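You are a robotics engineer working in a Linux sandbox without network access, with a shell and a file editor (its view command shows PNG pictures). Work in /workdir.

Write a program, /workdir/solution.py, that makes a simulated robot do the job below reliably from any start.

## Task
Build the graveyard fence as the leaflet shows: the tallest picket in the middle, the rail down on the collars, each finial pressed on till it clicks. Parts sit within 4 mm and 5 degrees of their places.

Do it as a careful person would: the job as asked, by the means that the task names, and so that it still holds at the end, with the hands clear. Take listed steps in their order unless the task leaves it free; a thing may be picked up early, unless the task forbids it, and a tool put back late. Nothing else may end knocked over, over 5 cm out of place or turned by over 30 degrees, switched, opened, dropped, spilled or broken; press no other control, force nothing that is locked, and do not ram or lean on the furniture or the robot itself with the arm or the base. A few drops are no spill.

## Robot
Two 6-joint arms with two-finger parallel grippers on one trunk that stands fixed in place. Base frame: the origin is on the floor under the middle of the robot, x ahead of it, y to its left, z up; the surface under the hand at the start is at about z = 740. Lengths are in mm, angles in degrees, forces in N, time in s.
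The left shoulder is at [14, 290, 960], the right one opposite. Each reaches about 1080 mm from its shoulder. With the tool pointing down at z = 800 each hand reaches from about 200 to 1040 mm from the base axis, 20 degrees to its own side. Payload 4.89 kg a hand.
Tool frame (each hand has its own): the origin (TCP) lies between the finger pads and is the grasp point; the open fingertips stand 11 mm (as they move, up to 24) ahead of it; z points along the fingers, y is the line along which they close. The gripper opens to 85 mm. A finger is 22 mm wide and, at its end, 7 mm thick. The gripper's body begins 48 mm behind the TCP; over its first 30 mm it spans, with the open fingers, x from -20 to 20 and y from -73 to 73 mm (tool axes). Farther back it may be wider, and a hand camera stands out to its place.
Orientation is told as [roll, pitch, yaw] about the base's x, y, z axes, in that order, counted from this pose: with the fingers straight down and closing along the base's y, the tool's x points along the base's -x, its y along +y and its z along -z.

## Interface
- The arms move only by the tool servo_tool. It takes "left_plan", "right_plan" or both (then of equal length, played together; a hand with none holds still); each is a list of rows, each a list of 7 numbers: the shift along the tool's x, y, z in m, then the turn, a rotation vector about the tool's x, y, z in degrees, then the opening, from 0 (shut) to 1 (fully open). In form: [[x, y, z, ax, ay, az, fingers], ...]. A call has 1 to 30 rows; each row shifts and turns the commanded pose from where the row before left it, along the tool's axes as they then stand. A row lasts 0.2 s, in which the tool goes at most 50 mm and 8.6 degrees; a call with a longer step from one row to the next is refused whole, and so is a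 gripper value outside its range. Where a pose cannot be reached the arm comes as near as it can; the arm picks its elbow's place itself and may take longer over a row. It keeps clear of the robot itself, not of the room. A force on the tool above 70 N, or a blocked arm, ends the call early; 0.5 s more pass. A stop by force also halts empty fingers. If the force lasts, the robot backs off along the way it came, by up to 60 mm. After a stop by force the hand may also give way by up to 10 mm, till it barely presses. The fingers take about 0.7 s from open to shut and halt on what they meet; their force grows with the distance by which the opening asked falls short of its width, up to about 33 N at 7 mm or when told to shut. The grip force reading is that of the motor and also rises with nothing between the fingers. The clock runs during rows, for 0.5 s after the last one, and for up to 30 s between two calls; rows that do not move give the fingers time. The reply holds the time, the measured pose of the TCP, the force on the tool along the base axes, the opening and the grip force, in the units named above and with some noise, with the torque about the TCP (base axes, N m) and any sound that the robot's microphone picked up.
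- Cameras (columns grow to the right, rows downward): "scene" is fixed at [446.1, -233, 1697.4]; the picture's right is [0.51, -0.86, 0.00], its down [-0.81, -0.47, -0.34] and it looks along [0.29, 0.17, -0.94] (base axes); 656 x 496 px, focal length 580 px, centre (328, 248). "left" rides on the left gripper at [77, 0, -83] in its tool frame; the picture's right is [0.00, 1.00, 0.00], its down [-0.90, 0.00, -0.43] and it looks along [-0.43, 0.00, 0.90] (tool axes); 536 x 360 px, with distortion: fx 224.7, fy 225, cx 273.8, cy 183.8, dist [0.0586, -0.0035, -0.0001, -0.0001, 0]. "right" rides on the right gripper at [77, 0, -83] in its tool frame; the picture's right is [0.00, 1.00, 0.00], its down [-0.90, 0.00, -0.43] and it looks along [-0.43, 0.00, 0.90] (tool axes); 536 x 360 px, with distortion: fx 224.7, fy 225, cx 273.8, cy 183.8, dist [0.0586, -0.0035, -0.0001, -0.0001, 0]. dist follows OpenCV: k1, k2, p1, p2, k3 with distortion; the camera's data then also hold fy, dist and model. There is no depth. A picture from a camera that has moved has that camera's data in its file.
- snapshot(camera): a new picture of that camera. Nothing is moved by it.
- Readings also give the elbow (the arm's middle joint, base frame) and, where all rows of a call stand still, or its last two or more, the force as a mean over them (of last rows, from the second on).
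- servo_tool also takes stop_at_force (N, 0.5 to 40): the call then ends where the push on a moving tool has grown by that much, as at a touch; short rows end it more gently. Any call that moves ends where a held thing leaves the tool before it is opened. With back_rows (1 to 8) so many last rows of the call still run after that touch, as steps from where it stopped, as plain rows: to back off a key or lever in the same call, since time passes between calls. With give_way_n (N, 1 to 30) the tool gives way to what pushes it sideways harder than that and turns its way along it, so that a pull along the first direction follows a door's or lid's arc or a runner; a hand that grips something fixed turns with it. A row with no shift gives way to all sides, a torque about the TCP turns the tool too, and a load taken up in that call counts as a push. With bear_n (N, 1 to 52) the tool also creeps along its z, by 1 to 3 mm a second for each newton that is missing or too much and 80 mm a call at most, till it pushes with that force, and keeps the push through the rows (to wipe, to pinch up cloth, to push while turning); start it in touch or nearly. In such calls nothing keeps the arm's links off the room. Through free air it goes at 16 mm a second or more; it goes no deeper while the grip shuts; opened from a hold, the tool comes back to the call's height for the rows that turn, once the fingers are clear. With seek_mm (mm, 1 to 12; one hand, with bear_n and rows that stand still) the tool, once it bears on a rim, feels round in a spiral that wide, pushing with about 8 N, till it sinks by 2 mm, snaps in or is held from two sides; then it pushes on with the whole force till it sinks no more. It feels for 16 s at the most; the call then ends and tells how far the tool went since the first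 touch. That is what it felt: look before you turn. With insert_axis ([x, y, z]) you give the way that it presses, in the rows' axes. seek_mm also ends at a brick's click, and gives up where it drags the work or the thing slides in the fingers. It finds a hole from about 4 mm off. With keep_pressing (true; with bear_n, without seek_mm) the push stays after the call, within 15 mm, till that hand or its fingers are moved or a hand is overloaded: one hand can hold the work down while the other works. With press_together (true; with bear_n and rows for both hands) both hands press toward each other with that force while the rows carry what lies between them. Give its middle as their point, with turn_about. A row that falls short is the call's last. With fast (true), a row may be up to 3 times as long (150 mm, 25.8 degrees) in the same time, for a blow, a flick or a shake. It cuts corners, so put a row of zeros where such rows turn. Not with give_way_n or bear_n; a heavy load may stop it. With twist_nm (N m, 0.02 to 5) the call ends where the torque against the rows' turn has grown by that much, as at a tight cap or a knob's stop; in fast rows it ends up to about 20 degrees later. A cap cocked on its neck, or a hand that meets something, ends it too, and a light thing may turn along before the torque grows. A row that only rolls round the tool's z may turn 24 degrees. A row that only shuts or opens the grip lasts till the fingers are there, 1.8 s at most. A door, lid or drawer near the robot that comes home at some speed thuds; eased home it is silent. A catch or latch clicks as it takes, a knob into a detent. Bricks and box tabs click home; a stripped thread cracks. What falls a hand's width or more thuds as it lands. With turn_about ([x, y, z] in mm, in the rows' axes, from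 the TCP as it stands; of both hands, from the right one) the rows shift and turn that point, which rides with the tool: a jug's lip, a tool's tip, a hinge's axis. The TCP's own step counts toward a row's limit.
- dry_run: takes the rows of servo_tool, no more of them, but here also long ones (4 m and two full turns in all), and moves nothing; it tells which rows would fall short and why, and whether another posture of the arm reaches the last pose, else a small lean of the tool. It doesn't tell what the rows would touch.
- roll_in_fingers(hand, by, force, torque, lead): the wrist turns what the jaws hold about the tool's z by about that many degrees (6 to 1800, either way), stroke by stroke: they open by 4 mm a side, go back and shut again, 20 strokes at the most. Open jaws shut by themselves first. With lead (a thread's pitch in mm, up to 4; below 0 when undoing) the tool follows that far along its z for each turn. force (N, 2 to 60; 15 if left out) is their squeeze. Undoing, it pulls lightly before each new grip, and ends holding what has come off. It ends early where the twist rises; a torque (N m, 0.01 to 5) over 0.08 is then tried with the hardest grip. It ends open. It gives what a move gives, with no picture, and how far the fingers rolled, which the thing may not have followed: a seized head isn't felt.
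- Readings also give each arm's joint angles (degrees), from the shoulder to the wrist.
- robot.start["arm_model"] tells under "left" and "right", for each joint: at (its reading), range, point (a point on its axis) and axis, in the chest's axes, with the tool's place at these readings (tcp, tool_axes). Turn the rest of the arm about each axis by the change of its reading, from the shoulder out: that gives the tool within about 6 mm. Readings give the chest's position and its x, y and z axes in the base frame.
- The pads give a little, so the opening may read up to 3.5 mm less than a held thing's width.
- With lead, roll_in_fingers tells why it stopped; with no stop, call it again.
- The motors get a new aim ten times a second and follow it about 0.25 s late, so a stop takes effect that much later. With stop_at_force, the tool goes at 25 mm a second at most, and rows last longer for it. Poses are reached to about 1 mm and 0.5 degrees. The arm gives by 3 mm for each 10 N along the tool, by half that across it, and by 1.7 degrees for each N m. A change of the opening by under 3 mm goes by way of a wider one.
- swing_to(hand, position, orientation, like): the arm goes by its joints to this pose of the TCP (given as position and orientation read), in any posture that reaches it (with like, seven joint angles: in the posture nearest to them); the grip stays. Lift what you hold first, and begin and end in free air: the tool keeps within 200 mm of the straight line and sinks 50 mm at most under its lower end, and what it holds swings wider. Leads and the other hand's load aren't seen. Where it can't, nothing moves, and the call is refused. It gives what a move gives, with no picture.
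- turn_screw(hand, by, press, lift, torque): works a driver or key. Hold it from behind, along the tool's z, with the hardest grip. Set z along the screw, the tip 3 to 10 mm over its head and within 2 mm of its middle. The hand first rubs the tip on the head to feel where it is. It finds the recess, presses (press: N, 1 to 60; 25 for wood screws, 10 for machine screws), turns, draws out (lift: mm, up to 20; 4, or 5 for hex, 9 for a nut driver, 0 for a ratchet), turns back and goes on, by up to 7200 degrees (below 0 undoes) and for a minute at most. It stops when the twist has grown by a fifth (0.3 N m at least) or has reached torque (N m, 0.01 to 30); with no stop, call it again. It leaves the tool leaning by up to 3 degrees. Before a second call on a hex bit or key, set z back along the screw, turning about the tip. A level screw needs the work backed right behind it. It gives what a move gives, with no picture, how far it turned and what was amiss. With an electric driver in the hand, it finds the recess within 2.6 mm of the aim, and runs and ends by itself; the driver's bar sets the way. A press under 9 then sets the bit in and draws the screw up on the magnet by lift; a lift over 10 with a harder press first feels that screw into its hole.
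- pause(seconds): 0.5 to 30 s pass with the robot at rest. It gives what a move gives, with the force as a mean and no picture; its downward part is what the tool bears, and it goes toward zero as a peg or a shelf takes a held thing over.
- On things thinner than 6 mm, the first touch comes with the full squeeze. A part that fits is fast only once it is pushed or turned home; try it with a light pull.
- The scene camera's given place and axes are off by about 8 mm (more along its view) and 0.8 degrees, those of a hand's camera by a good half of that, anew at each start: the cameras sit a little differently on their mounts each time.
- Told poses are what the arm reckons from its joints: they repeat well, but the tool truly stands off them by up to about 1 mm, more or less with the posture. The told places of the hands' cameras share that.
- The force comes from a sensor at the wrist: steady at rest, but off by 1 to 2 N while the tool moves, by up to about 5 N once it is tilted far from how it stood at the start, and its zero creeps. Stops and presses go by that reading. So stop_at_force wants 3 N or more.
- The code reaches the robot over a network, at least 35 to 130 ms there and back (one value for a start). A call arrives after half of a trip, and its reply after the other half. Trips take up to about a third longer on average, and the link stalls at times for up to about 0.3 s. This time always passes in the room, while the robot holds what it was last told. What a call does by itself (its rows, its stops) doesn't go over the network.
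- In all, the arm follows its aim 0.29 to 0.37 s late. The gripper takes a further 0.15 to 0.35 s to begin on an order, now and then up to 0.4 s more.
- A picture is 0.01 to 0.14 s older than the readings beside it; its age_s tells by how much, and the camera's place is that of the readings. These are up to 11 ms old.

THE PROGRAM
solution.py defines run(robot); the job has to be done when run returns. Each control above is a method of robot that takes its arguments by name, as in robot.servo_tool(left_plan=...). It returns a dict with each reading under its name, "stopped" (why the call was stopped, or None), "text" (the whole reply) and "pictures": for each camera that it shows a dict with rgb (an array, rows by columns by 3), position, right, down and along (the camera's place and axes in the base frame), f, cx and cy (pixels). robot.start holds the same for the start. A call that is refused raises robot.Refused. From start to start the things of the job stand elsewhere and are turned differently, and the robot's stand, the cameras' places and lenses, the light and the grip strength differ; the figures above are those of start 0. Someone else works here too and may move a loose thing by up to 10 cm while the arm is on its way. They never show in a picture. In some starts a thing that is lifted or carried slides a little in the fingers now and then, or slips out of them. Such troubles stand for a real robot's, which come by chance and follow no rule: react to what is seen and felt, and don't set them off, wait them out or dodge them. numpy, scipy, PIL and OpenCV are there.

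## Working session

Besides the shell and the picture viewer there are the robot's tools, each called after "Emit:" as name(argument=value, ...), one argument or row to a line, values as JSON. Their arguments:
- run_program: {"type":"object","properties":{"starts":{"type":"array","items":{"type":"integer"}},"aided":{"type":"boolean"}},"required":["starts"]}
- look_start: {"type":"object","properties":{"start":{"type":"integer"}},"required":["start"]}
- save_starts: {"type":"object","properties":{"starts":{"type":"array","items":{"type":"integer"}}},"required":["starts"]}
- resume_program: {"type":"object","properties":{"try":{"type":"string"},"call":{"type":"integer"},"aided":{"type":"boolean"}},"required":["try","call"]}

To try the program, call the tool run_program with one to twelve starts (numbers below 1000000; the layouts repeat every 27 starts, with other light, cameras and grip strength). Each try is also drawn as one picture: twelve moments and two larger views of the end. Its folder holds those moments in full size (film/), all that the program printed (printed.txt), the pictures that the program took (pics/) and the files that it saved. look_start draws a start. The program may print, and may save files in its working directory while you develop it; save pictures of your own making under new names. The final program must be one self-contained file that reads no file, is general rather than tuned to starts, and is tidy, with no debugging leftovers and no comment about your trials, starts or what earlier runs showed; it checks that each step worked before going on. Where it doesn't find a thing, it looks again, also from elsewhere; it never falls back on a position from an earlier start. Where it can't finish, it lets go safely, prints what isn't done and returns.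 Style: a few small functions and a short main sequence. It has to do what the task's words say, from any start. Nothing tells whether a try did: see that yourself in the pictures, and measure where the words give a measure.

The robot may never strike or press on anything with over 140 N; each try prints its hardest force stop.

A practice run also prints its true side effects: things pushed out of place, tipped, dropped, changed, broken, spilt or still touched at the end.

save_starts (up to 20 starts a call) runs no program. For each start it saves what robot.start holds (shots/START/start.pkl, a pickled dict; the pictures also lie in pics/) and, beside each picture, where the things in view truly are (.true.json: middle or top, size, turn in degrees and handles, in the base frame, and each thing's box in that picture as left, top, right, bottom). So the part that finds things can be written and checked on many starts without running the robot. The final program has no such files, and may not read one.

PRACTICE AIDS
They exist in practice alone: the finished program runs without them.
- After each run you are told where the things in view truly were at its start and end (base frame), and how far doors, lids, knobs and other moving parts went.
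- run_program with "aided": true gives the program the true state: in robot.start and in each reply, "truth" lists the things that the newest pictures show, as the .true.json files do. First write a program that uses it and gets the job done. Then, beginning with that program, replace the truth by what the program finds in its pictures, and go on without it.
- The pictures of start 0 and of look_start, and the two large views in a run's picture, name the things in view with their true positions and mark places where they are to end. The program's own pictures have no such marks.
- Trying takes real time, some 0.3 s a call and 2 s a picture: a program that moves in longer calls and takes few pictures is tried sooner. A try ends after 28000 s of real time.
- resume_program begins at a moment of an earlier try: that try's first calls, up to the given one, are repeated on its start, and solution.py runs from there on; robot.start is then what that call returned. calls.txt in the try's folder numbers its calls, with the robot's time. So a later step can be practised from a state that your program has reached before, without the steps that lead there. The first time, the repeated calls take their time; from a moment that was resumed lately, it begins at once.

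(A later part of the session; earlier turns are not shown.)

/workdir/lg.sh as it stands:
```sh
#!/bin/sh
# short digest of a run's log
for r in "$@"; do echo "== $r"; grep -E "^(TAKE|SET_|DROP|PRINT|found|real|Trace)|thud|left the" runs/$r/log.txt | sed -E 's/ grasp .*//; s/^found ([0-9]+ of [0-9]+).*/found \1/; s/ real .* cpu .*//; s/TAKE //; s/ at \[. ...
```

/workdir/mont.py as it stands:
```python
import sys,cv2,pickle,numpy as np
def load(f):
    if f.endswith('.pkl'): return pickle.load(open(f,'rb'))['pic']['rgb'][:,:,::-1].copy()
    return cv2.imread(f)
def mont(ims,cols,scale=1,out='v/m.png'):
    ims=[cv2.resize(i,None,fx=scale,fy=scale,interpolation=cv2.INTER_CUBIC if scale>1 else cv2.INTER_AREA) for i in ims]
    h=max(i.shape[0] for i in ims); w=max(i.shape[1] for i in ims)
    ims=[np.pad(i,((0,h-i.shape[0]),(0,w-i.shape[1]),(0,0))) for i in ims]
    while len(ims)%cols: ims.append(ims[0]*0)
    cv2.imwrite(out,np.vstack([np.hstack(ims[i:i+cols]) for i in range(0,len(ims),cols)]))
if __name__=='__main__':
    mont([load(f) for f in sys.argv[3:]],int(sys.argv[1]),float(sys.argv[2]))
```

Emit:
run_program(
  starts=[20,22,23,24,25,26,36,40,48,73,55,59],
  aided=true,
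)

```text
start 20: the program ran to its end; ended at 470 s after 237 calls; force stops 0; side effects: none; picture: runs/017_start20/film.png
truly, at the start (base frame, mm): fence sill middle [823.0, -61.0, 760.0], turned -96.0 degrees; short picket middle [580.0, 145.0, 765.0], turned -90.0 degrees; medium picket middle [593.0, 45.0, 765.0], turned -90.0 degrees; tall picket middle [605.0, 195.0, 765.0], turned -90.0 degrees; medium picket middle [593.0, 95.0, 765.0], turned -90.0 degrees; short picket middle [581.0, -5.0, 765.0], turned -90.0 degrees; fence rail middle [669.0, -209.0, 764.0], turned -90.0 degrees; finial middle [606.0, -284.0, 777.0], turned 164.0 degrees; finial middle [540.0, -291.0, 777.0], turned -112.0 degrees; finial middle [522.0, -204.0, 777.0], turned -11.0 degrees; finial middle [459.0, -73.0, 768.0], turned -153.0 degrees; finial middle [617.0, -213.0, 777.0], turned 130.0 degrees; orange t-shirt middle [652.0, -521.0, 793.0], its own corners (two of the hem, then the upper outer ends) [[772.0, -501.0, 795.0], [768.0, -566.0, 790.0], [681.0, -592.0, 791.0], [686.0, -450.0, 793.0]], the middle of its top edge [777.0, -522.0, 789.0], 27% lying open; blue jeans middle [670.0, 379.0, 804.0], its own corners (two of the hem, then the upper outer ends) [[626.0, 293.0, 807.0], [602.0, 316.0, 808.0], [765.0, 360.0, 812.0], [763.0, 347.0, 819.0]], the middle of its top edge [771.0, 469.0, 809.0], 25% lying open; folded orange t-shirt middle [661.0, -528.0, 771.0], turned -89.0 degrees; folded orange t-shirt middle [670.0, -523.0, 750.0], turned -91.0 degrees
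truly, at the end (base frame, mm): fence sill middle [823.0, -61.0, 760.0], turned -96.0 degrees; short picket middle [838.0, 70.0, 831.0], turned -102.0 degrees; medium picket middle [816.0, -127.0, 844.0], turned -79.0 degrees; tall picket middle [824.0, -61.0, 857.0], turned -113.0 degrees; medium picket middle [831.0, 4.0, 844.0], turned -103.0 degrees; short picket middle [809.0, -193.0, 831.0], turned -77.0 degrees; fence rail middle [824.0, -62.0, 864.0], turned -96.0 degrees; finial middle [838.0, 70.0, 926.0], turned 176.0 degrees; finial middle [816.0, -127.0, 951.0], turned -87.0 degrees; finial middle [831.0, 4.0, 951.0], turned -10.0 degrees; finial middle [824.0, -61.0, 976.0], turned -165.0 degrees; finial middle [809.0, -193.0, 926.0], turned 130.0 degrees; orange t-shirt middle [652.0, -521.0, 793.0], its own corners (two of the hem, then the upper outer ends) [[772.0, -501.0, 795.0], [768.0, -566.0, 790.0], [681.0, -592.0, 791.0], [686.0, -450.0, 793.0]], the middle of its top edge [777.0, -522.0, 789.0], 27% lying open; folded orange t-shirt middle [661.0, -528.0, 771.0], turned -89.0 degrees; blue jeans middle [670.0, 379.0, 804.0], its own corners (two of the hem, then the upper outer ends) [[626.0, 293.0, 807.0], [602.0, 316.0, 808.0], [765.0, 360.0, 812.0], [763.0, 347.0, 819.0]], the middle of its top edge [771.0, 469.0, 809.0], 25% lying open; folded orange t-shirt middle [670.0, -523.0, 750.0], turned -91.0 degrees
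The fence is built.

start 22: the program ran to its end; ended at 437 s after 228 calls; force stops 0; side effects: none; picture: runs/017_start22/film.png
truly, at the start (base frame, mm): fence sill middle [766.0, 17.0, 760.0], turned -94.0 degrees; short picket middle [544.0, 216.0, 765.0], turned -92.0 degrees; medium picket middle [553.0, 115.0, 765.0], turned -92.0 degrees; tall picket middle [570.0, 265.0, 765.0], turned -92.0 degrees; medium picket middle [555.0, 165.0, 765.0], turned -92.0 degrees; short picket middle [539.0, 66.0, 765.0], turned -92.0 degrees; fence rail middle [621.0, -141.0, 764.0], turned -92.0 degrees; finial middle [575.0, -192.0, 777.0], turned 69.0 degrees; finial middle [570.0, -126.0, 777.0], turned -15.0 degrees; finial middle [563.0, -252.0, 777.0], turned 38.0 degrees; finial middle [560.0, -75.0, 777.0], turned 133.0 degrees; finial middle [472.0, -194.0, 777.0], turned 10.0 degrees; parts board middle [561.0, 0.0, 752.0], turned -92.0 degrees; blue jeans middle [620.0, 428.0, 804.0], its own corners (two of the hem, then the upper outer ends) [[576.0, 343.0, 807.0], [552.0, 365.0, 808.0], [715.0, 410.0, 812.0], [713.0, 397.0, 819.0]], the middle of its top edge [721.0, 519.0, 809.0], 25% lying open; folded blue jeans middle [611.0, 429.0, 779.0], turned -89.0 degrees; folded blue jeans middle [617.0, 439.0, 753.0], turned -91.0 degrees
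truly, at the end (base frame, mm): fence sill middle [766.0, 17.0, 760.0], turned -94.0 degrees; short picket middle [757.0, -115.0, 831.0], turned -99.0 degrees; medium picket middle [771.0, 83.0, 844.0], turned -99.0 degrees; tall picket middle [766.0, 17.0, 856.0], turned -111.0 degrees; medium picket middle [762.0, -49.0, 844.0], turned -100.0 degrees; short picket middle [775.0, 149.0, 831.0], turned -87.0 degrees; fence rail middle [767.0, 16.0, 864.0], turned -94.0 degrees; finial middle [771.0, 83.0, 951.0], turned 72.0 degrees; finial middle [762.0, -49.0, 951.0], turned -11.0 degrees; finial middle [757.0, -115.0, 926.0], turned 52.0 degrees; finial middle [775.0, 149.0, 926.0], turned 161.0 degrees; finial middle [766.0, 17.0, 976.0], turned 37.0 degrees; orange t-shirt middle [601.0, -472.0, 793.0], its own corners (two of the hem, then the upper outer ends) [[722.0, -451.0, 795.0], [718.0, -516.0, 790.0], [631.0, -543.0, 791.0], [636.0, -400.0, 793.0]], the middle of its top edge [727.0, -472.0, 789.0], 27% lying open; blue jeans middle [620.0, 428.0, 804.0], its own corners (two of the hem, then the upper outer ends) [[576.0, 343.0, 807.0], [552.0, 365.0, 808.0], [715.0, 410.0, 812.0], [713.0, 397.0, 819.0]], the middle of its top edge [721.0, 519.0, 809.0], 25% lying open; folded orange t-shirt middle [611.0, -478.0, 771.0], turned -89.0 degrees; folded blue jeans middle [611.0, 429.0, 779.0], turned -89.0 degrees
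The fence is built.

start 23: the program ran to its end; ended at 482 s after 241 calls; force stops 0; side effects: none; picture: runs/017_start23/film.png
truly, at the start (base frame, mm): fence sill middle [830.0, -123.0, 760.0], turned -89.0 degrees; short picket middle [580.0, 95.0, 765.0], turned -90.0 degrees; medium picket middle [593.0, -5.0, 765.0], turned -90.0 degrees; tall picket middle [605.0, 145.0, 765.0], turned -90.0 degrees; medium picket middle [593.0, 45.0, 765.0], turned -90.0 degrees; short picket middle [581.0, -55.0, 765.0], turned -90.0 degrees; fence rail middle [702.0, -213.0, 764.0], turned 89.0 degrees; finial middle [565.0, -360.0, 777.0], turned -78.0 degrees; finial middle [619.0, -196.0, 777.0], turned -98.0 degrees; finial middle [497.0, -465.0, 768.0], turned 106.0 degrees; finial middle [548.0, -408.0, 777.0], turned -27.0 degrees; finial middle [509.0, -298.0, 777.0], turned -71.0 degrees; blue jeans middle [670.0, 329.0, 804.0], its own corners (two of the hem, then the upper outer ends) [[626.0, 243.0, 807.0], [602.0, 266.0, 808.0], [765.0, 310.0, 812.0], [763.0, 297.0, 819.0]], the middle of its top edge [771.0, 419.0, 809.0], 25% lying open; folded blue jeans middle [661.0, 329.0, 779.0], turned -89.0 degrees; orange t-shirt middle [652.0, -571.0, 793.0], its own corners (two of the hem, then the upper outer ends) [[772.0, -551.0, 795.0], [768.0, -616.0, 790.0], [681.0, -642.0, 791.0], [686.0, -500.0, 793.0]], the middle of its top edge [777.0, -572.0, 789.0], 27% lying open; folded blue jeans middle [667.0, 339.0, 753.0], turned -91.0 degrees
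truly, at the end (base frame, mm): fence sill middle [830.0, -123.0, 760.0], turned -89.0 degrees; short picket middle [827.0, 9.0, 831.0], turned -107.0 degrees; medium picket middle [832.0, -189.0, 844.0], turned -70.0 degrees; tall picket middle [830.0, -123.0, 856.0], turned -131.0 degrees; medium picket middle [828.0, -57.0, 844.0], turned -107.0 degrees; short picket middle [833.0, -255.0, 831.0], turned -84.0 degrees; fence rail middle [830.0, -124.0, 864.0], turned 91.0 degrees; finial middle [832.0, -189.0, 951.0], turned -92.0 degrees; finial middle [827.0, 9.0, 926.0], turned -89.0 degrees; finial middle [828.0, -57.0, 951.0], turned -173.0 degrees; finial middle [830.0, -123.0, 976.0], turned 17.0 degrees; finial middle [833.0, -255.0, 926.0], turned -39.0 degrees; orange t-shirt middle [652.0, -571.0, 793.0], its own corners (two of the hem, then the upper outer ends) [[772.0, -551.0, 795.0], [768.0, -616.0, 790.0], [681.0, -642.0, 791.0], [686.0, -500.0, 793.0]], the middle of its top edge [777.0, -572.0, 789.0], 27% lying open; folded orange t-shirt middle [661.0, -578.0, 771.0], turned -89.0 degrees; folded orange t-shirt middle [670.0, -573.0, 750.0], turned -91.0 degrees; blue jeans middle [670.0, 329.0, 804.0], its own corners (two of the hem, then the upper outer ends) [[626.0, 243.0, 807.0], [602.0, 266.0, 808.0], [765.0, 310.0, 812.0], [763.0, 297.0, 819.0]], the middle of its top edge [771.0, 419.0, 809.0], 25% lying open
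The fence is built.

start 24: the program ran to its end; ended at 479 s after 234 calls; force stops 0; side effects: none; picture: runs/017_start24/film.png
truly, at the start (base frame, mm): fence sill middle [878.0, -163.0, 760.0], turned 86.0 degrees; short picket middle [654.0, 102.0, 765.0], turned -88.0 degrees; medium picket middle [669.0, 2.0, 765.0], turned -88.0 degrees; tall picket middle [677.0, 153.0, 765.0], turned -88.0 degrees; medium picket middle [668.0, 52.0, 765.0], turned -88.0 degrees; short picket middle [658.0, -48.0, 765.0], turned -88.0 degrees; fence rail middle [752.0, -232.0, 764.0], turned -92.0 degrees; finial middle [582.0, -351.0, 777.0], turned 178.0 degrees; finial middle [632.0, -295.0, 777.0], turned -110.0 degrees; finial middle [687.0, -158.0, 777.0], turned -103.0 degrees; finial middle [699.0, -363.0, 777.0], turned -124.0 degrees; finial middle [522.0, -117.0, 768.0], turned -65.0 degrees; orange t-shirt middle [701.0, -572.0, 793.0], its own corners (two of the hem, then the upper outer ends) [[822.0, -551.0, 795.0], [818.0, -616.0, 790.0], [731.0, -643.0, 791.0], [736.0, -500.0, 793.0]], the middle of its top edge [827.0, -572.0, 789.0], 27% lying open; blue jeans middle [720.0, 328.0, 804.0], its own corners (two of the hem, then the upper outer ends) [[676.0, 243.0, 807.0], [652.0, 265.0, 808.0], [815.0, 310.0, 812.0], [813.0, 297.0, 819.0]], the middle of its top edge [821.0, 419.0, 809.0], 25% lying open; folded orange t-shirt middle [719.0, -573.0, 750.0], turned -91.0 degrees; folded blue jeans middle [711.0, 329.0, 779.0], turned -89.0 degrees
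truly, at the end (base frame, mm): fence sill middle [878.0, -163.0, 760.0], turned 86.0 degrees; short picket middle [886.0, -32.0, 831.0], turned -112.0 degrees; medium picket middle [873.0, -229.0, 844.0], turned -88.0 degrees; tall picket middle [878.0, -163.0, 857.0], turned -124.0 degrees; medium picket middle [882.0, -98.0, 844.0], turned -124.0 degrees; short picket middle [869.0, -295.0, 831.0], turned -100.0 degrees; fence rail middle [878.0, -164.0, 864.0], turned 86.0 degrees; finial middle [886.0, -32.0, 926.0], turned -155.0 degrees; finial middle [882.0, -98.0, 951.0], turned -93.0 degrees; finial middle [873.0, -229.0, 951.0], turned -99.0 degrees; finial middle [869.0, -295.0, 926.0], turned -108.0 degrees; finial middle [879.0, -163.0, 976.0], turned -73.0 degrees; orange t-shirt middle [701.0, -572.0, 793.0], its own corners (two of the hem, then the upper outer ends) [[822.0, -551.0, 795.0], [818.0, -616.0, 790.0], [731.0, -643.0, 791.0], [736.0, -500.0, 793.0]], the middle of its top edge [827.0, -572.0, 789.0], 27% lying open; folded orange t-shirt middle [711.0, -578.0, 771.0], turned -89.0 degrees
The fence is built.

start 25: the program ran to its end; ended at 447 s after 237 calls; force stops 0; side effects: none; picture: runs/017_start25/film.png
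truly, at the start (base frame, mm): fence sill middle [776.0, -182.0, 760.0], turned -96.0 degrees; short picket middle [540.0, 65.0, 765.0], turned -91.0 degrees; medium picket middle [551.0, -35.0, 765.0], turned -91.0 degrees; tall picket middle [566.0, 115.0, 765.0], turned -91.0 degrees; medium picket middle [552.0, 15.0, 765.0], turned -91.0 degrees; short picket middle [538.0, -85.0, 765.0], turned -91.0 degrees; fence rail middle [623.0, -290.0, 764.0], turned -91.0 degrees; finial middle [468.0, -171.0, 777.0], turned -169.0 degrees; finial middle [447.0, -351.0, 777.0], turned 14.0 degrees; finial middle [562.0, -214.0, 777.0], turned -56.0 degrees; finial middle [416.0, -277.0, 768.0], turned 9.0 degrees; finial middle [549.0, -323.0, 777.0], turned 95.0 degrees; blue jeans middle [620.0, 278.0, 804.0], its own corners (two of the hem, then the upper outer ends) [[576.0, 193.0, 807.0], [552.0, 215.0, 808.0], [715.0, 260.0, 812.0], [713.0, 247.0, 819.0]], the middle of its top edge [721.0, 369.0, 809.0], 25% lying open; folded blue jeans middle [611.0, 279.0, 779.0], turned -89.0 degrees; folded blue jeans middle [617.0, 289.0, 753.0], turned -91.0 degrees; parts board middle [560.0, -150.0, 752.0], turned -91.0 degrees
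truly, at the end (base frame, mm): fence sill middle [776.0, -182.0, 760.0], turned -96.0 degrees; short picket middle [789.0, -51.0, 831.0], turned -101.0 degrees; medium picket middle [769.0, -248.0, 844.0], turned -89.0 degrees; tall picket middle [776.0, -182.0, 857.0], turned -125.0 degrees; medium picket middle [782.0, -116.0, 844.0], turned -90.0 degrees; short picket middle [762.0, -313.0, 831.0], turned -91.0 degrees; fence rail middle [775.0, -181.0, 864.0], turned -96.0 degrees; finial middle [782.0, -116.0, 951.0], turned -155.0 degrees; finial middle [769.0, -248.0, 951.0], turned 100.0 degrees; finial middle [762.0, -313.0, 926.0], turned -67.0 degrees; finial middle [776.0, -182.0, 976.0], turned 81.0 degrees; finial middle [789.0, -51.0, 926.0], turned 120.0 degrees; orange t-shirt middle [601.0, -622.0, 793.0], its own corners (two of the hem, then the upper outer ends) [[722.0, -601.0, 795.0], [718.0, -666.0, 790.0], [631.0, -693.0, 791.0], [636.0, -550.0, 793.0]], the middle of its top edge [727.0, -622.0, 789.0], 27% lying open; folded orange t-shirt middle [619.0, -623.0, 750.0], turned -91.0 degrees; blue jeans middle [620.0, 278.0, 804.0], its own corners (two of the hem, then the upper outer ends) [[576.0, 193.0, 807.0], [552.0, 215.0, 808.0], [715.0, 260.0, 812.0], [713.0, 247.0, 819.0]], the middle of its top edge [721.0, 369.0, 809.0], 25% lying open
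The fence is built.

start 26: the program ran to its end; ended at 448 s after 233 calls; force stops 0; side effects: none; picture: runs/017_start26/film.png
truly, at the start (base frame, mm): fence sill middle [805.0, -212.0, 760.0], turned -84.0 degrees; short picket middle [580.0, 95.0, 765.0], turned -90.0 degrees; medium picket middle [593.0, -5.0, 765.0], turned -90.0 degrees; tall picket middle [605.0, 145.0, 765.0], turned -90.0 degrees; medium picket middle [593.0, 45.0, 765.0], turned -90.0 degrees; short picket middle [581.0, -55.0, 765.0], turned -90.0 degrees; fence rail middle [669.0, -259.0, 764.0], turned -90.0 degrees; finial middle [498.0, -189.0, 777.0], turned 49.0 degrees; finial middle [580.0, -218.0, 777.0], turned 116.0 degrees; finial middle [524.0, -121.0, 777.0], turned 39.0 degrees; finial middle [522.0, -328.0, 777.0], turned 46.0 degrees; finial middle [570.0, -395.0, 777.0], turned -128.0 degrees; orange t-shirt middle [652.0, -571.0, 793.0], its own corners (two of the hem, then the upper outer ends) [[772.0, -551.0, 795.0], [768.0, -616.0, 790.0], [681.0, -642.0, 791.0], [686.0, -500.0, 793.0]], the middle of its top edge [777.0, -572.0, 789.0], 27% lying open; folded orange t-shirt middle [661.0, -578.0, 771.0], turned -89.0 degrees; blue jeans middle [670.0, 329.0, 804.0], its own corners (two of the hem, then the upper outer ends) [[626.0, 243.0, 807.0], [602.0, 266.0, 808.0], [765.0, 310.0, 812.0], [763.0, 297.0, 819.0]], the middle of its top edge [771.0, 419.0, 809.0], 25% lying open; folded orange t-shirt middle [670.0, -573.0, 750.0], turned -91.0 degrees
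truly, at the end (base frame, mm): fence sill middle [805.0, -212.0, 760.0], turned -84.0 degrees; short picket middle [791.0, -80.0, 831.0], turned -113.0 degrees; medium picket middle [812.0, -277.0, 844.0], turned -89.0 degrees; tall picket middle [805.0, -212.0, 856.0], turned -126.0 degrees; medium picket middle [798.0, -146.0, 844.0], turned -78.0 degrees; short picket middle [819.0, -343.0, 831.0], turned -92.0 degrees; fence rail middle [805.0, -212.0, 864.0], turned -84.0 degrees; finial middle [798.0, -146.0, 951.0], turned 63.0 degrees; finial middle [791.0, -80.0, 926.0], turned -91.0 degrees; orange t-shirt middle [652.0, -571.0, 793.0], its own corners (two of the hem, then the upper outer ends) [[772.0, -551.0, 795.0], [768.0, -616.0, 790.0], [681.0, -642.0, 791.0], [686.0, -500.0, 793.0]], the middle of its top edge [777.0, -572.0, 789.0], 27% lying open; folded orange t-shirt middle [661.0, -578.0, 771.0], turned -89.0 degrees; folded orange t-shirt middle [670.0, -573.0, 750.0], turned -91.0 degrees
The fence is built.

start 36: the program ran to its end; ended at 628 s after 304 calls; force stops 0; side effects: none; picture: runs/017_start36/film.png
truly, at the start (base frame, mm): fence sill middle [760.0, -54.0, 760.0], turned -90.0 degrees; short picket middle [531.0, 145.0, 765.0], turned -90.0 degrees; medium picket middle [543.0, 45.0, 765.0], turned -90.0 degrees; tall picket middle [556.0, 195.0, 765.0], turned -90.0 degrees; medium picket middle [543.0, 95.0, 765.0], turned -90.0 degrees; short picket middle [531.0, -5.0, 765.0], turned -90.0 degrees; fence rail middle [619.0, -209.0, 764.0], turned -90.0 degrees; finial middle [480.0, -317.0, 777.0], turned 93.0 degrees; finial middle [539.0, -263.0, 777.0], turned 90.0 degrees;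 finial middle [410.0, -187.0, 768.0], turned 141.0 degrees; finial middle [463.0, -146.0, 777.0], turned 75.0 degrees; finial middle [412.0, -21.0, 768.0], turned 108.0 degrees; orange t-shirt middle [601.0, -522.0, 793.0], its own corners (two of the hem, then the upper outer ends) [[722.0, -501.0, 795.0], [718.0, -566.0, 790.0], [631.0, -593.0, 791.0], [636.0, -450.0, 793.0]], the middle of its top edge [727.0, -522.0, 789.0], 27% lying open; folded orange t-shirt middle [611.0, -528.0, 771.0], turned -89.0 degrees; blue jeans middle [620.0, 378.0, 804.0], its own corners (two of the hem, then the upper outer ends) [[576.0, 293.0, 807.0], [552.0, 315.0, 808.0], [715.0, 360.0, 812.0], [713.0, 347.0, 819.0]], the middle of its top edge [721.0, 469.0, 809.0], 25% lying open; folded orange t-shirt middle [619.0, -523.0, 750.0], turned -91.0 degrees
truly, at the end (base frame, mm): fence sill middle [760.0, -54.0, 760.0], turned -90.0 degrees; short picket middle [760.0, 78.0, 831.0], turned -96.0 degrees; medium picket middle [759.0, -120.0, 844.0], turned -71.0 degrees; tall picket middle [759.0, -54.0, 857.0], turned -120.0 degrees; medium picket middle [760.0, 12.0, 844.0], turned -109.0 degrees; short picket middle [758.0, -186.0, 831.0], turned -85.0 degrees; fence rail middle [759.0, -54.0, 864.0], turned -91.0 degrees; finial middle [758.0, -54.0, 976.0], turned 27.0 degrees; finial middle [761.0, 78.0, 926.0], turned 107.0 degrees; finial middle [759.0, -120.0, 951.0], turned 170.0 degrees; finial middle [758.0, -186.0, 926.0], turned 93.0 degrees; finial middle [760.0, 12.0, 951.0], turned 91.0 degrees; orange t-shirt middle [601.0, -522.0, 793.0], its own corners (two of the hem, then the upper outer ends) [[722.0, -501.0, 795.0], [718.0, -566.0, 790.0], [631.0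, -593.0, 791.0], [636.0, -450.0, 793.0]], the middle of its top edge [727.0, -522.0, 789.0], 27% lying open; folded orange t-shirt middle [611.0, -528.0, 771.0], turned -89.0 degrees; blue jeans middle [620.0, 378.0, 804.0], its own corners (two of the hem, then the upper outer ends) [[576.0, 293.0, 807.0], [552.0, 315.0, 808.0], [715.0, 360.0, 812.0], [713.0, 347.0, 819.0]], the middle of its top edge [721.0, 469.0, 809.0], 25% lying open; folded orange t-shirt middle [619.0, -523.0, 750.0], turned -91.0 degrees
Setback: stopped in row 6 (left hand): the held thing left the tool; the commanded pose is now the measured one
Setback: stopped in row 10 (right hand): the held thing left the tool; the commanded pose is now the measured one
The fence is built.

start 40: the program ran to its end; ended at 456 s after 230 calls; force stops 0; side effects: none; picture: runs/017_start40/film.png
truly, at the start (base frame, mm): fence sill middle [814.0, -12.0, 760.0], turned -90.0 degrees; short picket middle [588.0, 202.0, 765.0], turned -90.0 degrees; medium picket middle [600.0, 101.0, 765.0], turned -90.0 degrees; tall picket middle [613.0, 251.0, 765.0], turned -90.0 degrees; medium picket middle [600.0, 151.0, 765.0], turned -90.0 degrees; short picket middle [587.0, 52.0, 765.0], turned -90.0 degrees; fence rail middle [674.0, -153.0, 764.0], turned -90.0 degrees; finial middle [597.0, -69.0, 777.0], turned -73.0 degrees; finial middle [500.0, -9.0, 777.0], turned 143.0 degrees; finial middle [619.0, -4.0, 777.0], turned 79.0 degrees; finial middle [557.0, -266.0, 777.0], turned -167.0 degrees; finial middle [722.0, -225.0, 777.0], turned 78.0 degrees; blue jeans middle [670.0, 428.0, 804.0], its own corners (two of the hem, then the upper outer ends) [[626.0,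 343.0, 807.0], [602.0, 365.0, 808.0], [765.0, 410.0, 812.0], [763.0, 397.0, 819.0]], the middle of its top edge [771.0, 519.0, 809.0], 25% lying open; folded blue jeans middle [661.0, 429.0, 779.0], turned -89.0 degrees; orange t-shirt middle [651.0, -472.0, 793.0], its own corners (two of the hem, then the upper outer ends) [[772.0, -451.0, 795.0], [768.0, -516.0, 790.0], [681.0, -543.0, 791.0], [686.0, -400.0, 793.0]], the middle of its top edge [777.0, -472.0, 789.0], 27% lying open; folded blue jeans middle [667.0, 439.0, 753.0], turned -91.0 degrees
truly, at the end (base frame, mm): fence sill middle [814.0, -12.0, 760.0], turned -90.0 degrees; short picket middle [814.0, -145.0, 831.0], turned -98.0 degrees; medium picket middle [814.0, 53.0, 844.0], turned -109.0 degrees; tall picket middle [814.0, -12.0, 857.0], turned -120.0 degrees; medium picket middle [814.0, -79.0, 844.0], turned -95.0 degrees; short picket middle [815.0, 120.0, 831.0], turned -84.0 degrees; fence rail middle [814.0, -12.0, 864.0], turned -90.0 degrees; finial middle [814.0, 53.0, 951.0], turned -78.0 degrees; finial middle [814.0, -79.0, 951.0], turned 124.0 degrees; finial middle [814.0, -12.0, 976.0], turned 50.0 degrees; finial middle [815.0, 120.0, 926.0], turned -148.0 degrees; finial middle [814.0, -145.0, 926.0], turned 97.0 degrees; orange t-shirt middle [651.0, -472.0, 793.0], its own corners (two of the hem, then the upper outer ends) [[772.0, -451.0, 795.0], [768.0, -516.0, 790.0], [681.0, -543.0, 791.0], [686.0, -400.0, 793.0]], the middle of its top edge [777.0, -472.0, 789.0], 27% lying open; blue jeans middle [670.0, 428.0, 804.0], its own corners (two of the hem, then the upper outer ends) [[626.0, 343.0, 807.0], [602.0, 365.0, 808.0], [765.0, 410.0, 812.0], [763.0, 397.0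, 819.0]], the middle of its top edge [771.0, 519.0, 809.0], 25% lying open; folded orange t-shirt middle [661.0, -478.0, 771.0], turned -89.0 degrees; folded blue jeans middle [661.0, 429.0, 779.0], turned -89.0 degrees
The fence is built.

start 48: the program ran to its end; ended at 488 s after 235 calls; force stops 0; side effects: none; picture: runs/017_start48/film.png
truly, at the start (base frame, mm): fence sill middle [759.0, 70.0, 760.0], turned 99.0 degrees; short picket middle [531.0, 205.0, 765.0], turned -91.0 degrees; medium picket middle [542.0, 105.0, 765.0], turned -91.0 degrees; tall picket middle [556.0, 255.0, 765.0], turned -91.0 degrees; medium picket middle [543.0, 155.0, 765.0], turned -91.0 degrees; short picket middle [529.0, 55.0, 765.0], turned -91.0 degrees; fence rail middle [615.0, -150.0, 764.0], turned -91.0 degrees; finial middle [480.0, -126.0, 777.0], turned 157.0 degrees; finial middle [517.0, -305.0, 777.0], turned -56.0 degrees; finial middle [453.0, -258.0, 777.0], turned -108.0 degrees; finial middle [663.0, -223.0, 777.0], turned 2.0 degrees; finial middle [569.0, -70.0, 777.0], turned 89.0 degrees; blue jeans middle [620.0, 428.0, 804.0], its own corners (two of the hem, then the upper outer ends) [[576.0, 343.0, 807.0], [552.0, 365.0, 808.0], [715.0, 410.0, 812.0], [713.0, 397.0, 819.0]], the middle of its top edge [721.0, 519.0, 809.0], 25% lying open; folded blue jeans middle [611.0, 429.0, 779.0], turned -89.0 degrees; folded blue jeans middle [617.0, 439.0, 753.0], turned -91.0 degrees; orange t-shirt middle [601.0, -472.0, 793.0], its own corners (two of the hem, then the upper outer ends) [[722.0, -451.0, 795.0], [718.0, -516.0, 790.0], [631.0, -543.0, 791.0], [636.0, -400.0, 793.0]], the middle of its top edge [727.0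, -472.0, 789.0], 27% lying open
truly, at the end (base frame, mm): fence sill middle [759.0, 70.0, 760.0], turned 99.0 degrees; short picket middle [779.0, -61.0, 831.0], turned -87.0 degrees; medium picket middle [769.0, 5.0, 844.0], turned -63.0 degrees; tall picket middle [760.0, 70.0, 857.0], turned -99.0 degrees; medium picket middle [749.0, 135.0, 844.0], turned -89.0 degrees; short picket middle [739.0, 201.0, 831.0], turned -75.0 degrees; fence rail middle [759.0, 70.0, 864.0], turned -81.0 degrees; finial middle [749.0, 135.0, 951.0], turned -176.0 degrees; finial middle [769.0, 5.0, 951.0], turned -5.0 degrees; finial middle [760.0, 70.0, 976.0], turned -68.0 degrees; finial middle [779.0, -61.0, 926.0], turned 17.0 degrees; finial middle [739.0, 201.0, 926.0], turned 117.0 degrees; orange t-shirt middle [601.0, -472.0, 793.0], its own corners (two of the hem, then the upper outer ends) [[722.0, -451.0, 795.0], [718.0, -516.0, 790.0], [631.0, -543.0, 791.0], [636.0, -400.0, 793.0]], the middle of its top edge [727.0, -472.0, 789.0], 27% lying open; blue jeans middle [620.0, 428.0, 804.0], its own corners (two of the hem, then the upper outer ends) [[576.0, 343.0, 807.0], [552.0, 365.0, 808.0], [715.0, 410.0, 812.0], [713.0, 397.0, 819.0]], the middle of its top edge [721.0, 519.0, 809.0], 25% lying open; folded orange t-shirt middle [611.0, -478.0, 771.0], turned -89.0 degrees; folded blue jeans middle [611.0, 429.0, 779.0], turned -89.0 degrees
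The fence is built.

start 73: the program ran to its end; ended at 487 s after 240 calls; force stops 0; side effects: none; picture: runs/017_start73/film.png
truly, at the start (base frame, mm): fence sill middle [769.0, -53.0, 760.0], turned -85.0 degrees; short picket middle [537.0, 155.0, 765.0], turned -92.0 degrees; medium picket middle [547.0, 55.0, 765.0], turned -92.0 degrees; tall picket middle [563.0, 204.0, 765.0], turned -92.0 degrees; medium picket middle [548.0, 105.0, 765.0], turned -92.0 degrees; short picket middle [533.0, 5.0, 765.0], turned -92.0 degrees; fence rail middle [627.0, -232.0, 764.0], turned -80.0 degrees; finial middle [451.0, -242.0, 777.0], turned 31.0 degrees; finial middle [668.0, -7.0, 777.0], turned 71.0 degrees; finial middle [446.0, -52.0, 777.0], turned -11.0 degrees; finial middle [440.0, -168.0, 777.0], turned -94.0 degrees; finial middle [536.0, -327.0, 777.0], turned 36.0 degrees; blue jeans middle [620.0, 378.0, 804.0], its own corners (two of the hem, then the upper outer ends) [[576.0, 293.0, 807.0], [552.0, 315.0, 808.0], [715.0, 360.0, 812.0], [713.0, 347.0, 819.0]], the middle of its top edge [721.0, 469.0, 809.0], 25% lying open; folded blue jeans middle [611.0, 379.0, 779.0], turned -89.0 degrees; parts board middle [554.0, -60.0, 752.0], turned -92.0 degrees; folded blue jeans middle [617.0, 389.0, 753.0], turned -91.0 degrees
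truly, at the end (base frame, mm): fence sill middle [769.0, -53.0, 760.0], turned -85.0 degrees; short picket middle [757.0, 79.0, 831.0], turned -103.0 degrees; medium picket middle [775.0, -119.0, 844.0], turned -92.0 degrees; tall picket middle [770.0, -53.0, 857.0], turned -91.0 degrees; medium picket middle [763.0, 12.0, 844.0], turned -103.0 degrees; short picket middle [781.0, -184.0, 831.0], turned -80.0 degrees; fence rail middle [769.0, -53.0, 864.0], turned -85.0 degrees; finial middle [771.0, -53.0, 976.0], turned 91.0 degrees; finial middle [757.0, 79.0, 926.0], turned 82.0 degrees; finial middle [763.0, 12.0, 951.0], turned -12.0 degrees; finial middle [775.0, -119.0, 951.0], turned -59.0 degrees; finial middle [781.0, -184.0, 926.0], turned 72.0 degrees; orange t-shirt middle [601.0, -522.0, 793.0], its own corners (two of the hem, then the upper outer ends) [[722.0, -501.0, 795.0], [718.0, -566.0, 790.0], [631.0, -593.0, 791.0], [636.0, -450.0, 793.0]], the middle of its top edge [727.0, -522.0, 789.0], 27% lying open; folded orange t-shirt middle [611.0, -528.0, 771.0], turned -89.0 degrees; blue jeans middle [620.0, 378.0, 804.0], its own corners (two of the hem, then the upper outer ends) [[576.0, 293.0, 807.0], [552.0, 315.0, 808.0], [715.0, 360.0, 812.0], [713.0, 347.0, 819.0]], the middle of its top edge [721.0, 469.0, 809.0], 25% lying open; folded orange t-shirt middle [619.0, -523.0, 750.0], turned -91.0 degrees
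The fence is built.

start 55: the program ran to its end; ended at 491 s after 251 calls; force stops 0; side effects: none; picture: runs/017_start55/film.png
truly, at the start (base frame, mm): fence sill middle [782.0, -63.0, 760.0], turned -89.0 degrees; short picket middle [566.0, 145.0, 765.0], turned -89.0 degrees; medium picket middle [579.0, 45.0, 765.0], turned -89.0 degrees; tall picket middle [590.0, 195.0, 765.0], turned -89.0 degrees; medium picket middle [579.0, 95.0, 765.0], turned -89.0 degrees; short picket middle [567.0, -5.0, 765.0], turned -89.0 degrees; fence rail middle [657.0, -208.0, 764.0], turned -89.0 degrees; finial middle [602.0, -353.0, 777.0], turned -158.0 degrees; finial middle [881.0, -44.0, 768.0], turned -41.0 degrees; finial middle [507.0, -262.0, 777.0], turned 58.0 degrees; finial middle [567.0, -119.0, 777.0], turned 40.0 degrees; finial middle [505.0, -342.0, 777.0], turned 178.0 degrees; orange t-shirt middle [652.0, -521.0, 793.0], its own corners (two of the hem, then the upper outer ends) [[772.0, -501.0, 795.0], [768.0, -566.0, 790.0], [681.0, -592.0, 791.0], [686.0, -450.0, 793.0]], the middle of its top edge [777.0, -522.0, 789.0], 27% lying open; folded orange t-shirt middle [661.0, -528.0, 771.0], turned -89.0 degrees; folded orange t-shirt middle [670.0, -523.0, 750.0], turned -91.0 degrees; parts board middle [591.0, -70.0, 752.0], turned -89.0 degrees
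truly, at the end (base frame, mm): fence sill middle [782.0, -63.0, 760.0], turned -89.0 degrees; short picket middle [784.0, -195.0, 831.0], turned -94.0 degrees; medium picket middle [783.0, -129.0, 844.0], turned -84.0 degrees; tall picket middle [782.0, -63.0, 856.0], turned -119.0 degrees; medium picket middle [781.0, 3.0, 844.0], turned -106.0 degrees; short picket middle [780.0, 69.0, 831.0], turned -95.0 degrees; fence rail middle [782.0, -63.0, 864.0], turned -89.0 degrees; finial middle [780.0, 69.0, 926.0], turned -127.0 degrees; finial middle [782.0, -63.0, 976.0], turned -44.0 degrees; finial middle [781.0, 3.0, 951.0], turned 101.0 degrees; finial middle [784.0, -195.0, 926.0], turned 36.0 degrees; finial middle [783.0, -129.0, 951.0], turned -126.0 degrees; orange t-shirt middle [652.0, -521.0, 793.0], its own corners (two of the hem, then the upper outer ends) [[772.0, -501.0, 795.0], [768.0, -566.0, 790.0], [681.0, -592.0, 791.0], [686.0, -450.0, 793.0]], the middle of its top edge [777.0, -522.0, 789.0], 27% lying open; folded orange t-shirt middle [661.0, -528.0, 771.0], turned -89.0 degrees; blue jeans middle [670.0, 379.0, 804.0], its own corners (two of the hem, then the upper outer ends) [[626.0, 293.0, 807.0], [602.0, 316.0, 808.0], [765.0, 360.0, 812.0], [763.0, 347.0, 819.0]], the middle of its top edge [771.0, 469.0, 809.0], 25% lying open; folded orange t-shirt middle [670.0, -523.0, 750.0], turned -91.0 degrees
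The fence is built.

start 59: the program ran to its end; ended at 210 s after 86 calls; force stops 0; side effects: none; picture: runs/017_start59/film.png
truly, at the start (base frame, mm): fence sill middle [814.0, 119.0, 760.0], turned 87.0 degrees; short picket middle [581.0, 195.0, 765.0], turned -90.0 degrees; medium picket middle [593.0, 95.0, 765.0], turned -90.0 degrees; tall picket middle [606.0, 245.0, 765.0], turned -90.0 degrees; medium picket middle [593.0, 145.0, 765.0], turned -90.0 degrees; short picket middle [581.0, 45.0, 765.0], turned -90.0 degrees; fence rail middle [669.0, -159.0, 764.0], turned -90.0 degrees; finial middle [461.0, -76.0, 768.0], turned -169.0 degrees; finial middle [814.0, -165.0, 768.0], turned -174.0 degrees; finial middle [779.0, -85.0, 752.0], turned -62.0 degrees; finial middle [508.0, -222.0, 777.0], turned 45.0 degrees; finial middle [578.0, -54.0, 777.0], turned 93.0 degrees; blue jeans middle [670.0, 428.0, 804.0], its own corners (two of the hem, then the upper outer ends) [[626.0, 343.0, 807.0], [602.0, 365.0, 808.0], [765.0, 410.0, 812.0], [763.0, 397.0, 819.0]], the middle of its top edge [771.0, 519.0, 809.0], 25% lying open; folded blue jeans middle [661.0, 429.0, 779.0], turned -89.0 degrees; folded blue jeans middle [667.0, 439.0, 753.0], turned -91.0 degrees; parts board middle [604.0, -20.0, 752.0], turned -90.0 degrees
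truly, at the end (base frame, mm): fence sill middle [814.0, 119.0, 760.0], turned 87.0 degrees; short picket middle [581.0, 195.0, 765.0], turned -90.0 degrees; medium picket middle [593.0, 95.0, 765.0], turned -90.0 degrees; tall picket middle [606.0, 245.0, 765.0], turned -90.0 degrees; medium picket middle [593.0, 145.0, 765.0], turned -90.0 degrees; short picket middle [581.0, 45.0, 765.0], turned -90.0 degrees; fence rail middle [669.0, -159.0, 764.0], turned -90.0 degrees; finial middle [461.0, -76.0, 768.0], turned -169.0 degrees; finial middle [814.0, -165.0, 768.0], turned -174.0 degrees; finial middle [779.0, -85.0, 752.0], turned -62.0 degrees; finial middle [508.0, -222.0, 777.0], turned 45.0 degrees; finial middle [578.0, -54.0, 777.0], turned 93.0 degrees; orange t-shirt middle [651.0, -472.0, 793.0], its own corners (two of the hem, then the upper outer ends) [[772.0, -451.0, 795.0], [768.0, -516.0, 790.0], [681.0, -543.0, 791.0], [686.0, -400.0, 793.0]], the middle of its top edge [777.0, -472.0, 789.0], 27% lying open; blue jeans middle [670.0, 428.0, 804.0], its own corners (two of the hem, then the upper outer ends) [[626.0, 343.0, 807.0], [602.0, 365.0, 808.0], [765.0, 410.0, 812.0], [763.0, 397.0, 819.0]], the middle of its top edge [771.0, 519.0, 809.0], 25% lying open; folded orange t-shirt middle [661.0, -478.0, 771.0], turned -89.0 degrees; folded blue jeans middle [661.0, 429.0, 779.0], turned -89.0 degrees
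Setback: the left camera's views of the sill disagree
Setback: the left hand cannot get a view
Setback: the left hand cannot get a view
Setback: the left hand cannot get a view
Not done: tall picket at hole 3, medium picket at hole 2, medium picket at hole 4, short picket at hole 1, sho
```

```bash
cd /workdir; ./lg.sh 017_start26 017_start36 017_start59; grep -vE "send|miss" runs/017_start59/log.txt | head -60; cat t8.py
```

```text
== 017_start26
found 1 of 1|found 11 of 11|tall left cost 0.7 lean 58|medium right cost 0.7 lean 58|medium right cost 0.7 lean 58|short right cost 0.2 lean 50|short left cost 0.3 lean 50|rail right cost 1.4 lean 4|finial right cost 0.5 lean 25|finial right cost 0.5 lean 25|finial right cost 0.6 lean 25|finial right cost 0.5 lean 25|finial right cost 0.8 lean 25|PRINT The fence is built.|real 816.9805102348328 cpu 46.100917498|
descents 11 installs 11
== 017_start36
found 1 of 1|found 11 of 11|tall left cost 0.6 lean 58|medium right cost 0.8 lean 58|medium left cost 0.7 lean 58|short right cost 0.5 lean 58|short left cost 0.2 lean 50|rail left cost 1.1 lean 4|   send 138 l 6  t293 [618.1 -96.2 830.2] F [ 0.9 -0.1  0.4] w 0.0  stopped in row 6 (left hand): the held thing left the tool; the commande|PRINT Setback: stopped in row 6 (left hand): the held thing left the tool; the commanded pose is now the measured one|found 6 of 6|rail left cost 1.1 lean 4|finial right cost 0.6 lean 25|finial right cost 0.6 lean 25|finial right cost 0.7 lean 25|finial right cost 0.8 lean 25|   send 243 r 16  t498 [ 597.6 -210.4  916.7] F [ 0.2  0.8 -0.1] w 0.0  stopped in row 10 (right hand): the held thing left the tool; the co|PRINT Setback: stopped in row 10 (right hand): the held thing left the tool; the commanded pose is now the measured one|found 2 of 2|finial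 left cost 0.9 lean 25|finial right cost 2.4 lean 75|PRINT The fence is built.|real 1020.3067619800568 cpu 74.789430625|
descents 11 installs 12
== 017_start59
found 1 of 1|PRINT Setback: the left camera's views of the sill disagree|PRINT Setback: the left hand cannot get a view|PRINT Setback: the left hand cannot get a view|PRINT Setback: the left hand cannot get a view|PRINT Not done: tall at hole 3, medium picket at hole 2, medium picket at hole 4, short picket at hole 1, short picket at hole 5, rail at ho|real 306.0436804294586 cpu 10.942627994|
descents 0 installs 0
  look 0 call 3
  look 1 call 5
  look 2 call 7
  look 3 call 10
  look 4 call 12
  look 5 call 14
  look 6 call 16
found 1 of 1 s[816 120 769]
  look 7 call 19
  look 8 call 21
  look 9 call 23
  look 10 call 25
  fit sill [7, 8, 9, 10] 458 588 moved [-0.2  2.2  0.1  0.  -0.   0. ] err [0.3 0.4 0.1] tilt 0.0/0
PRINT Setback: the left camera's views of the sill disagree
  look 11 call 27
  look 12 call 29
  look 13 call 31
  look 14 call 34
  look 15 call 36
  look 16 call 38
  look 17 call 40
  fit sill [11, 12, 13, 14, 15, 16, 17] 781 655 moved [-1.2 -0.4 -3.9 -0.   0.  -0.1] err [ 0.6 -0.9 -3.8] tilt 0.0/0
  look 18 call 43
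  look 19 call 45
PRINT Setback: the left hand cannot get a view
  look 20 call 47
  look 21 call 49
  look 22 call 51
  look 23 call 54
  look 24 call 56
  look 25 call 58
  look 26 call 60
  fit sill [20, 21, 22, 23, 24, 25, 26] 773 601 moved [ 0.6 -0.8 -0.9 -0.   0.   0.3] err [ 1.4 -0.3 -4.7] tilt 0.0/0
  look 27 call 63
  look 28 call 65
PRINT Setback: the left hand cannot get a view
  look 29 call 67
  look 30 call 69
  look 31 call 71
  look 32 call 74
  look 33 call 76
  look 34 call 78
  look 35 call 80
  fit sill [29, 30, 31, 32, 33, 34, 35] 865 612 moved [-0.4  0.3  0.2 -0.  -0.  -0.3] err [ 1.1 -0.6 -4.5] tilt 0.0/0
  look 36 call 83
  look 37 call 85
PRINT Setback: the left hand cannot get a view
PRINT Not done: tall picket at hole 3, medium picket at hole 2, medium picket at hole 4, short picket at hole 1, short picket at hole 5, rail at hole 3, finial at hole 5, finial at hole 1, finial at hole 4, finial at hole 2, finial at hole 3
mount [ 1.1 -0.4  1.  -0.4  0.1  0.4]
mount [ 0.  0.  0. -0. -0.  0.]
real 306.0436804294586 cpu 10.942627994
"""replay helpers for rec.pkl"""
from tv import *
def rec(run):
    R=pickle.load(open(f'runs/{run}/rec.pkl','rb')); return R
def view(R,i,mount=None):
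    d=R[i]; a=FA(d['side'],d['mount'] if mount is None else mount); a.pose=d['T']; a.w=d['w']; a.wood=wood_tone([r for r in R if r['side']==d['side']][0]['pic']['rgb'])
    if d['load']: a.load=Part(d['load'][0],np.eye(4)); a.hold=d['load'][1]
    v=View(a,d['pic']); v.parts=[Part(*p) for p in d['parts']]; v.truth=d['truth']; return v
if __name__=='__main__':
    import sys
    R=rec(sys.argv[1]); ims=[]
    for i in map(int,sys.argv[2:]):
        v=view(R,i); ims.append(draw(v,v.parts+v.load,2))
    mont(ims,2 if len(ims)<5 else 3,0.9 if len(ims)<5 else 0.6)
```

View /workdir/runs/017_start26/film.png

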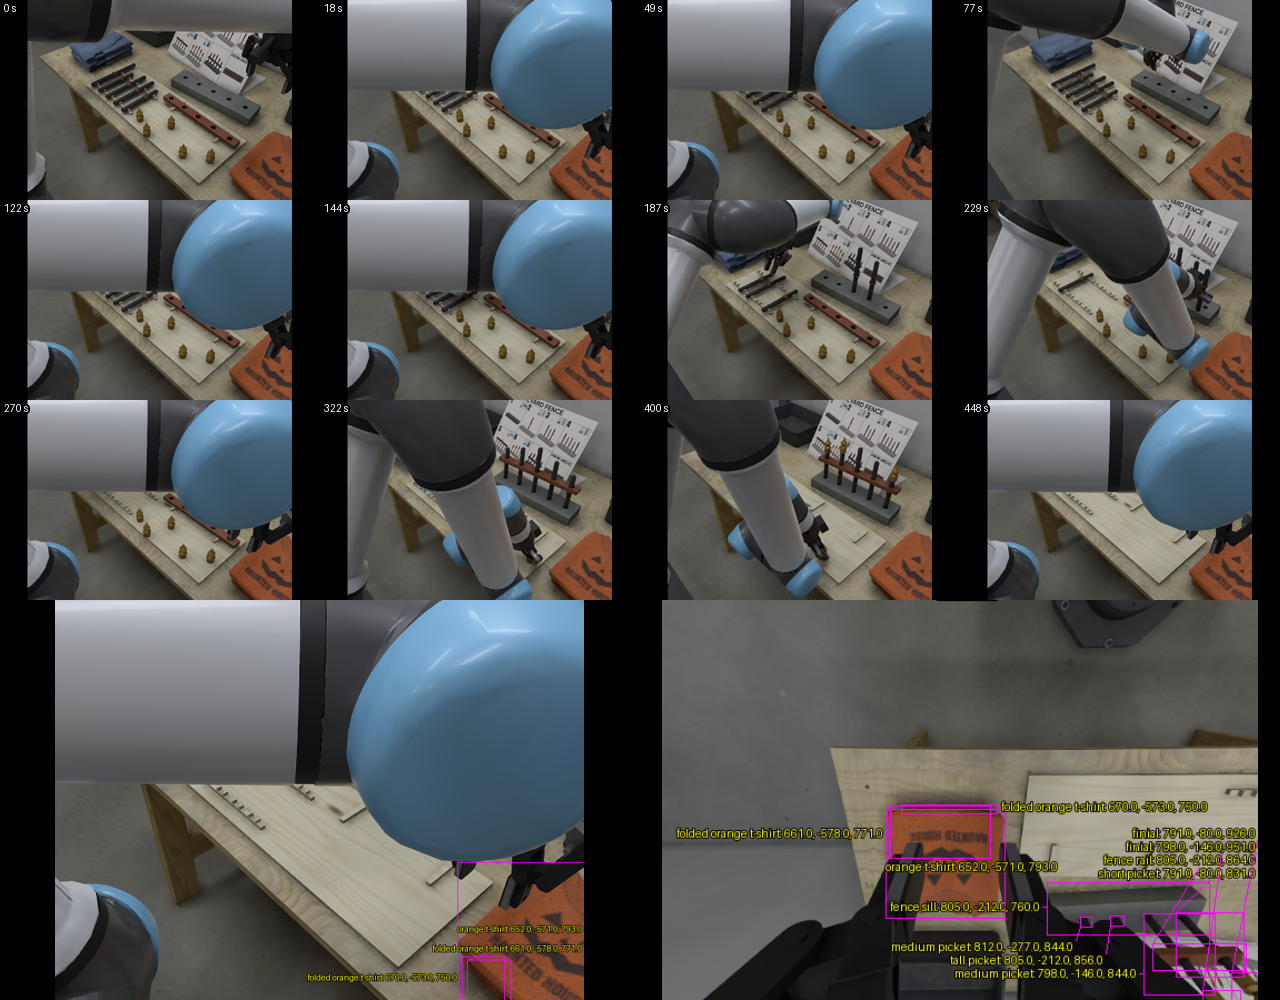

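```bash
cd /workdir && python3 t8.py 017_start59 7 8 9 10; cat tv.py
```

```text
"""offline test helpers"""
import pickle, numpy as np, cv2, time, sol
from sol import *
from mont import mont
np.set_printoptions(precision=2, suppress=True, linewidth=160)
class FA:
    def __init__(s, side, mount): s.side, s.mount, s.told_mount, s.load = side, mount, mount, None
    def reading(s, n): return s.w
def load(st):
    V = pickle.load(open(f'runs/007_start{st}/views.pkl', 'rb'))
    arms = {v['side']: FA(v['side'], v['mount']) for v in V}
    out = []; truth = {}
    for v in V:
        a = arms[v['side']]; a.wood = getattr(a,'wood',wood_tone(v['pic']['rgb'])); a.pose, a.w = v['T'], v['w']
        w = View(a, v['pic']); w.name = v['name']; out.append(w)
        for t in v['truth']: truth[(t['name'], tuple(t['centre']))] = t
    return arms, out, list(truth.values())
def tpose(t):
    n = t['name']; c = shift(*t['centre'])
    if 'sill' in n: return 'sill', c @ turn('z', t['yaw']) @ shift(z=-20)
    if 'rail' in n: return 'rail', c @ turn('z', t['yaw']) @ shift(z=-7)
    if 'picket' in n: return n, c @ turn('z', t['yaw'] + 90) @ turn('y', t['tilt']) @ shift(z=-PICKET_LENGTH[n] / 2)
    if 'finial' in n: return n, c @ turn('y', t['tilt']) @ shift(z=-28)
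    return None, None
def draw(view, parts, s=3, crop=None, reach=3):
    im = cv2.resize((255*(view.rgb[:, :, ::-1]/255)**0.75).astype('u1'), None, fx=s, fy=s, interpolation=cv2.INTER_CUBIC)
    for p in parts:
        for pts, px, n, col in view.outline(p, [q for q in parts if q is not p]):
            e = view.edges(px, n, col, reach)
            for a, b, d in zip(px, n, e):
                P = lambda q: (int(((q[0] + .5) * s - .5) * 4), int(((q[1] + .5) * s - .5) * 4))
                cv2.circle(im, P(a), 4, (0, 255, 0) if abs(d) < 1.2 else (0, 0, 255), -1, shift=2)
                if abs(d) > 0.6: cv2.line(im, P(a), P(a + b * d), (255, 255, 0), 1, shift=2)
    if crop: im = im[crop[1] * s:crop[3] * s, crop[0] * s:crop[2] * s]
    return im
def classes(view):
    C = dict(wood=(150, 220, 240), grey=(128, 128, 128), dark=(0, 0, 0), white=(255, 255, 255), red=(0, 0, 255), brass=(0, 200, 0), other=(255, 0, 255))
    im = sum(view.shares[k][..., None] * np.array(c) for k, c in C.items()).astype('u1')
    im[(view.margin > 0) & (view.margin < 1.5)] = (255, 128, 0)
    return im
STARTS = [1, 2, 3, 5, 7, 13, 15, 17, 18, 21]
```

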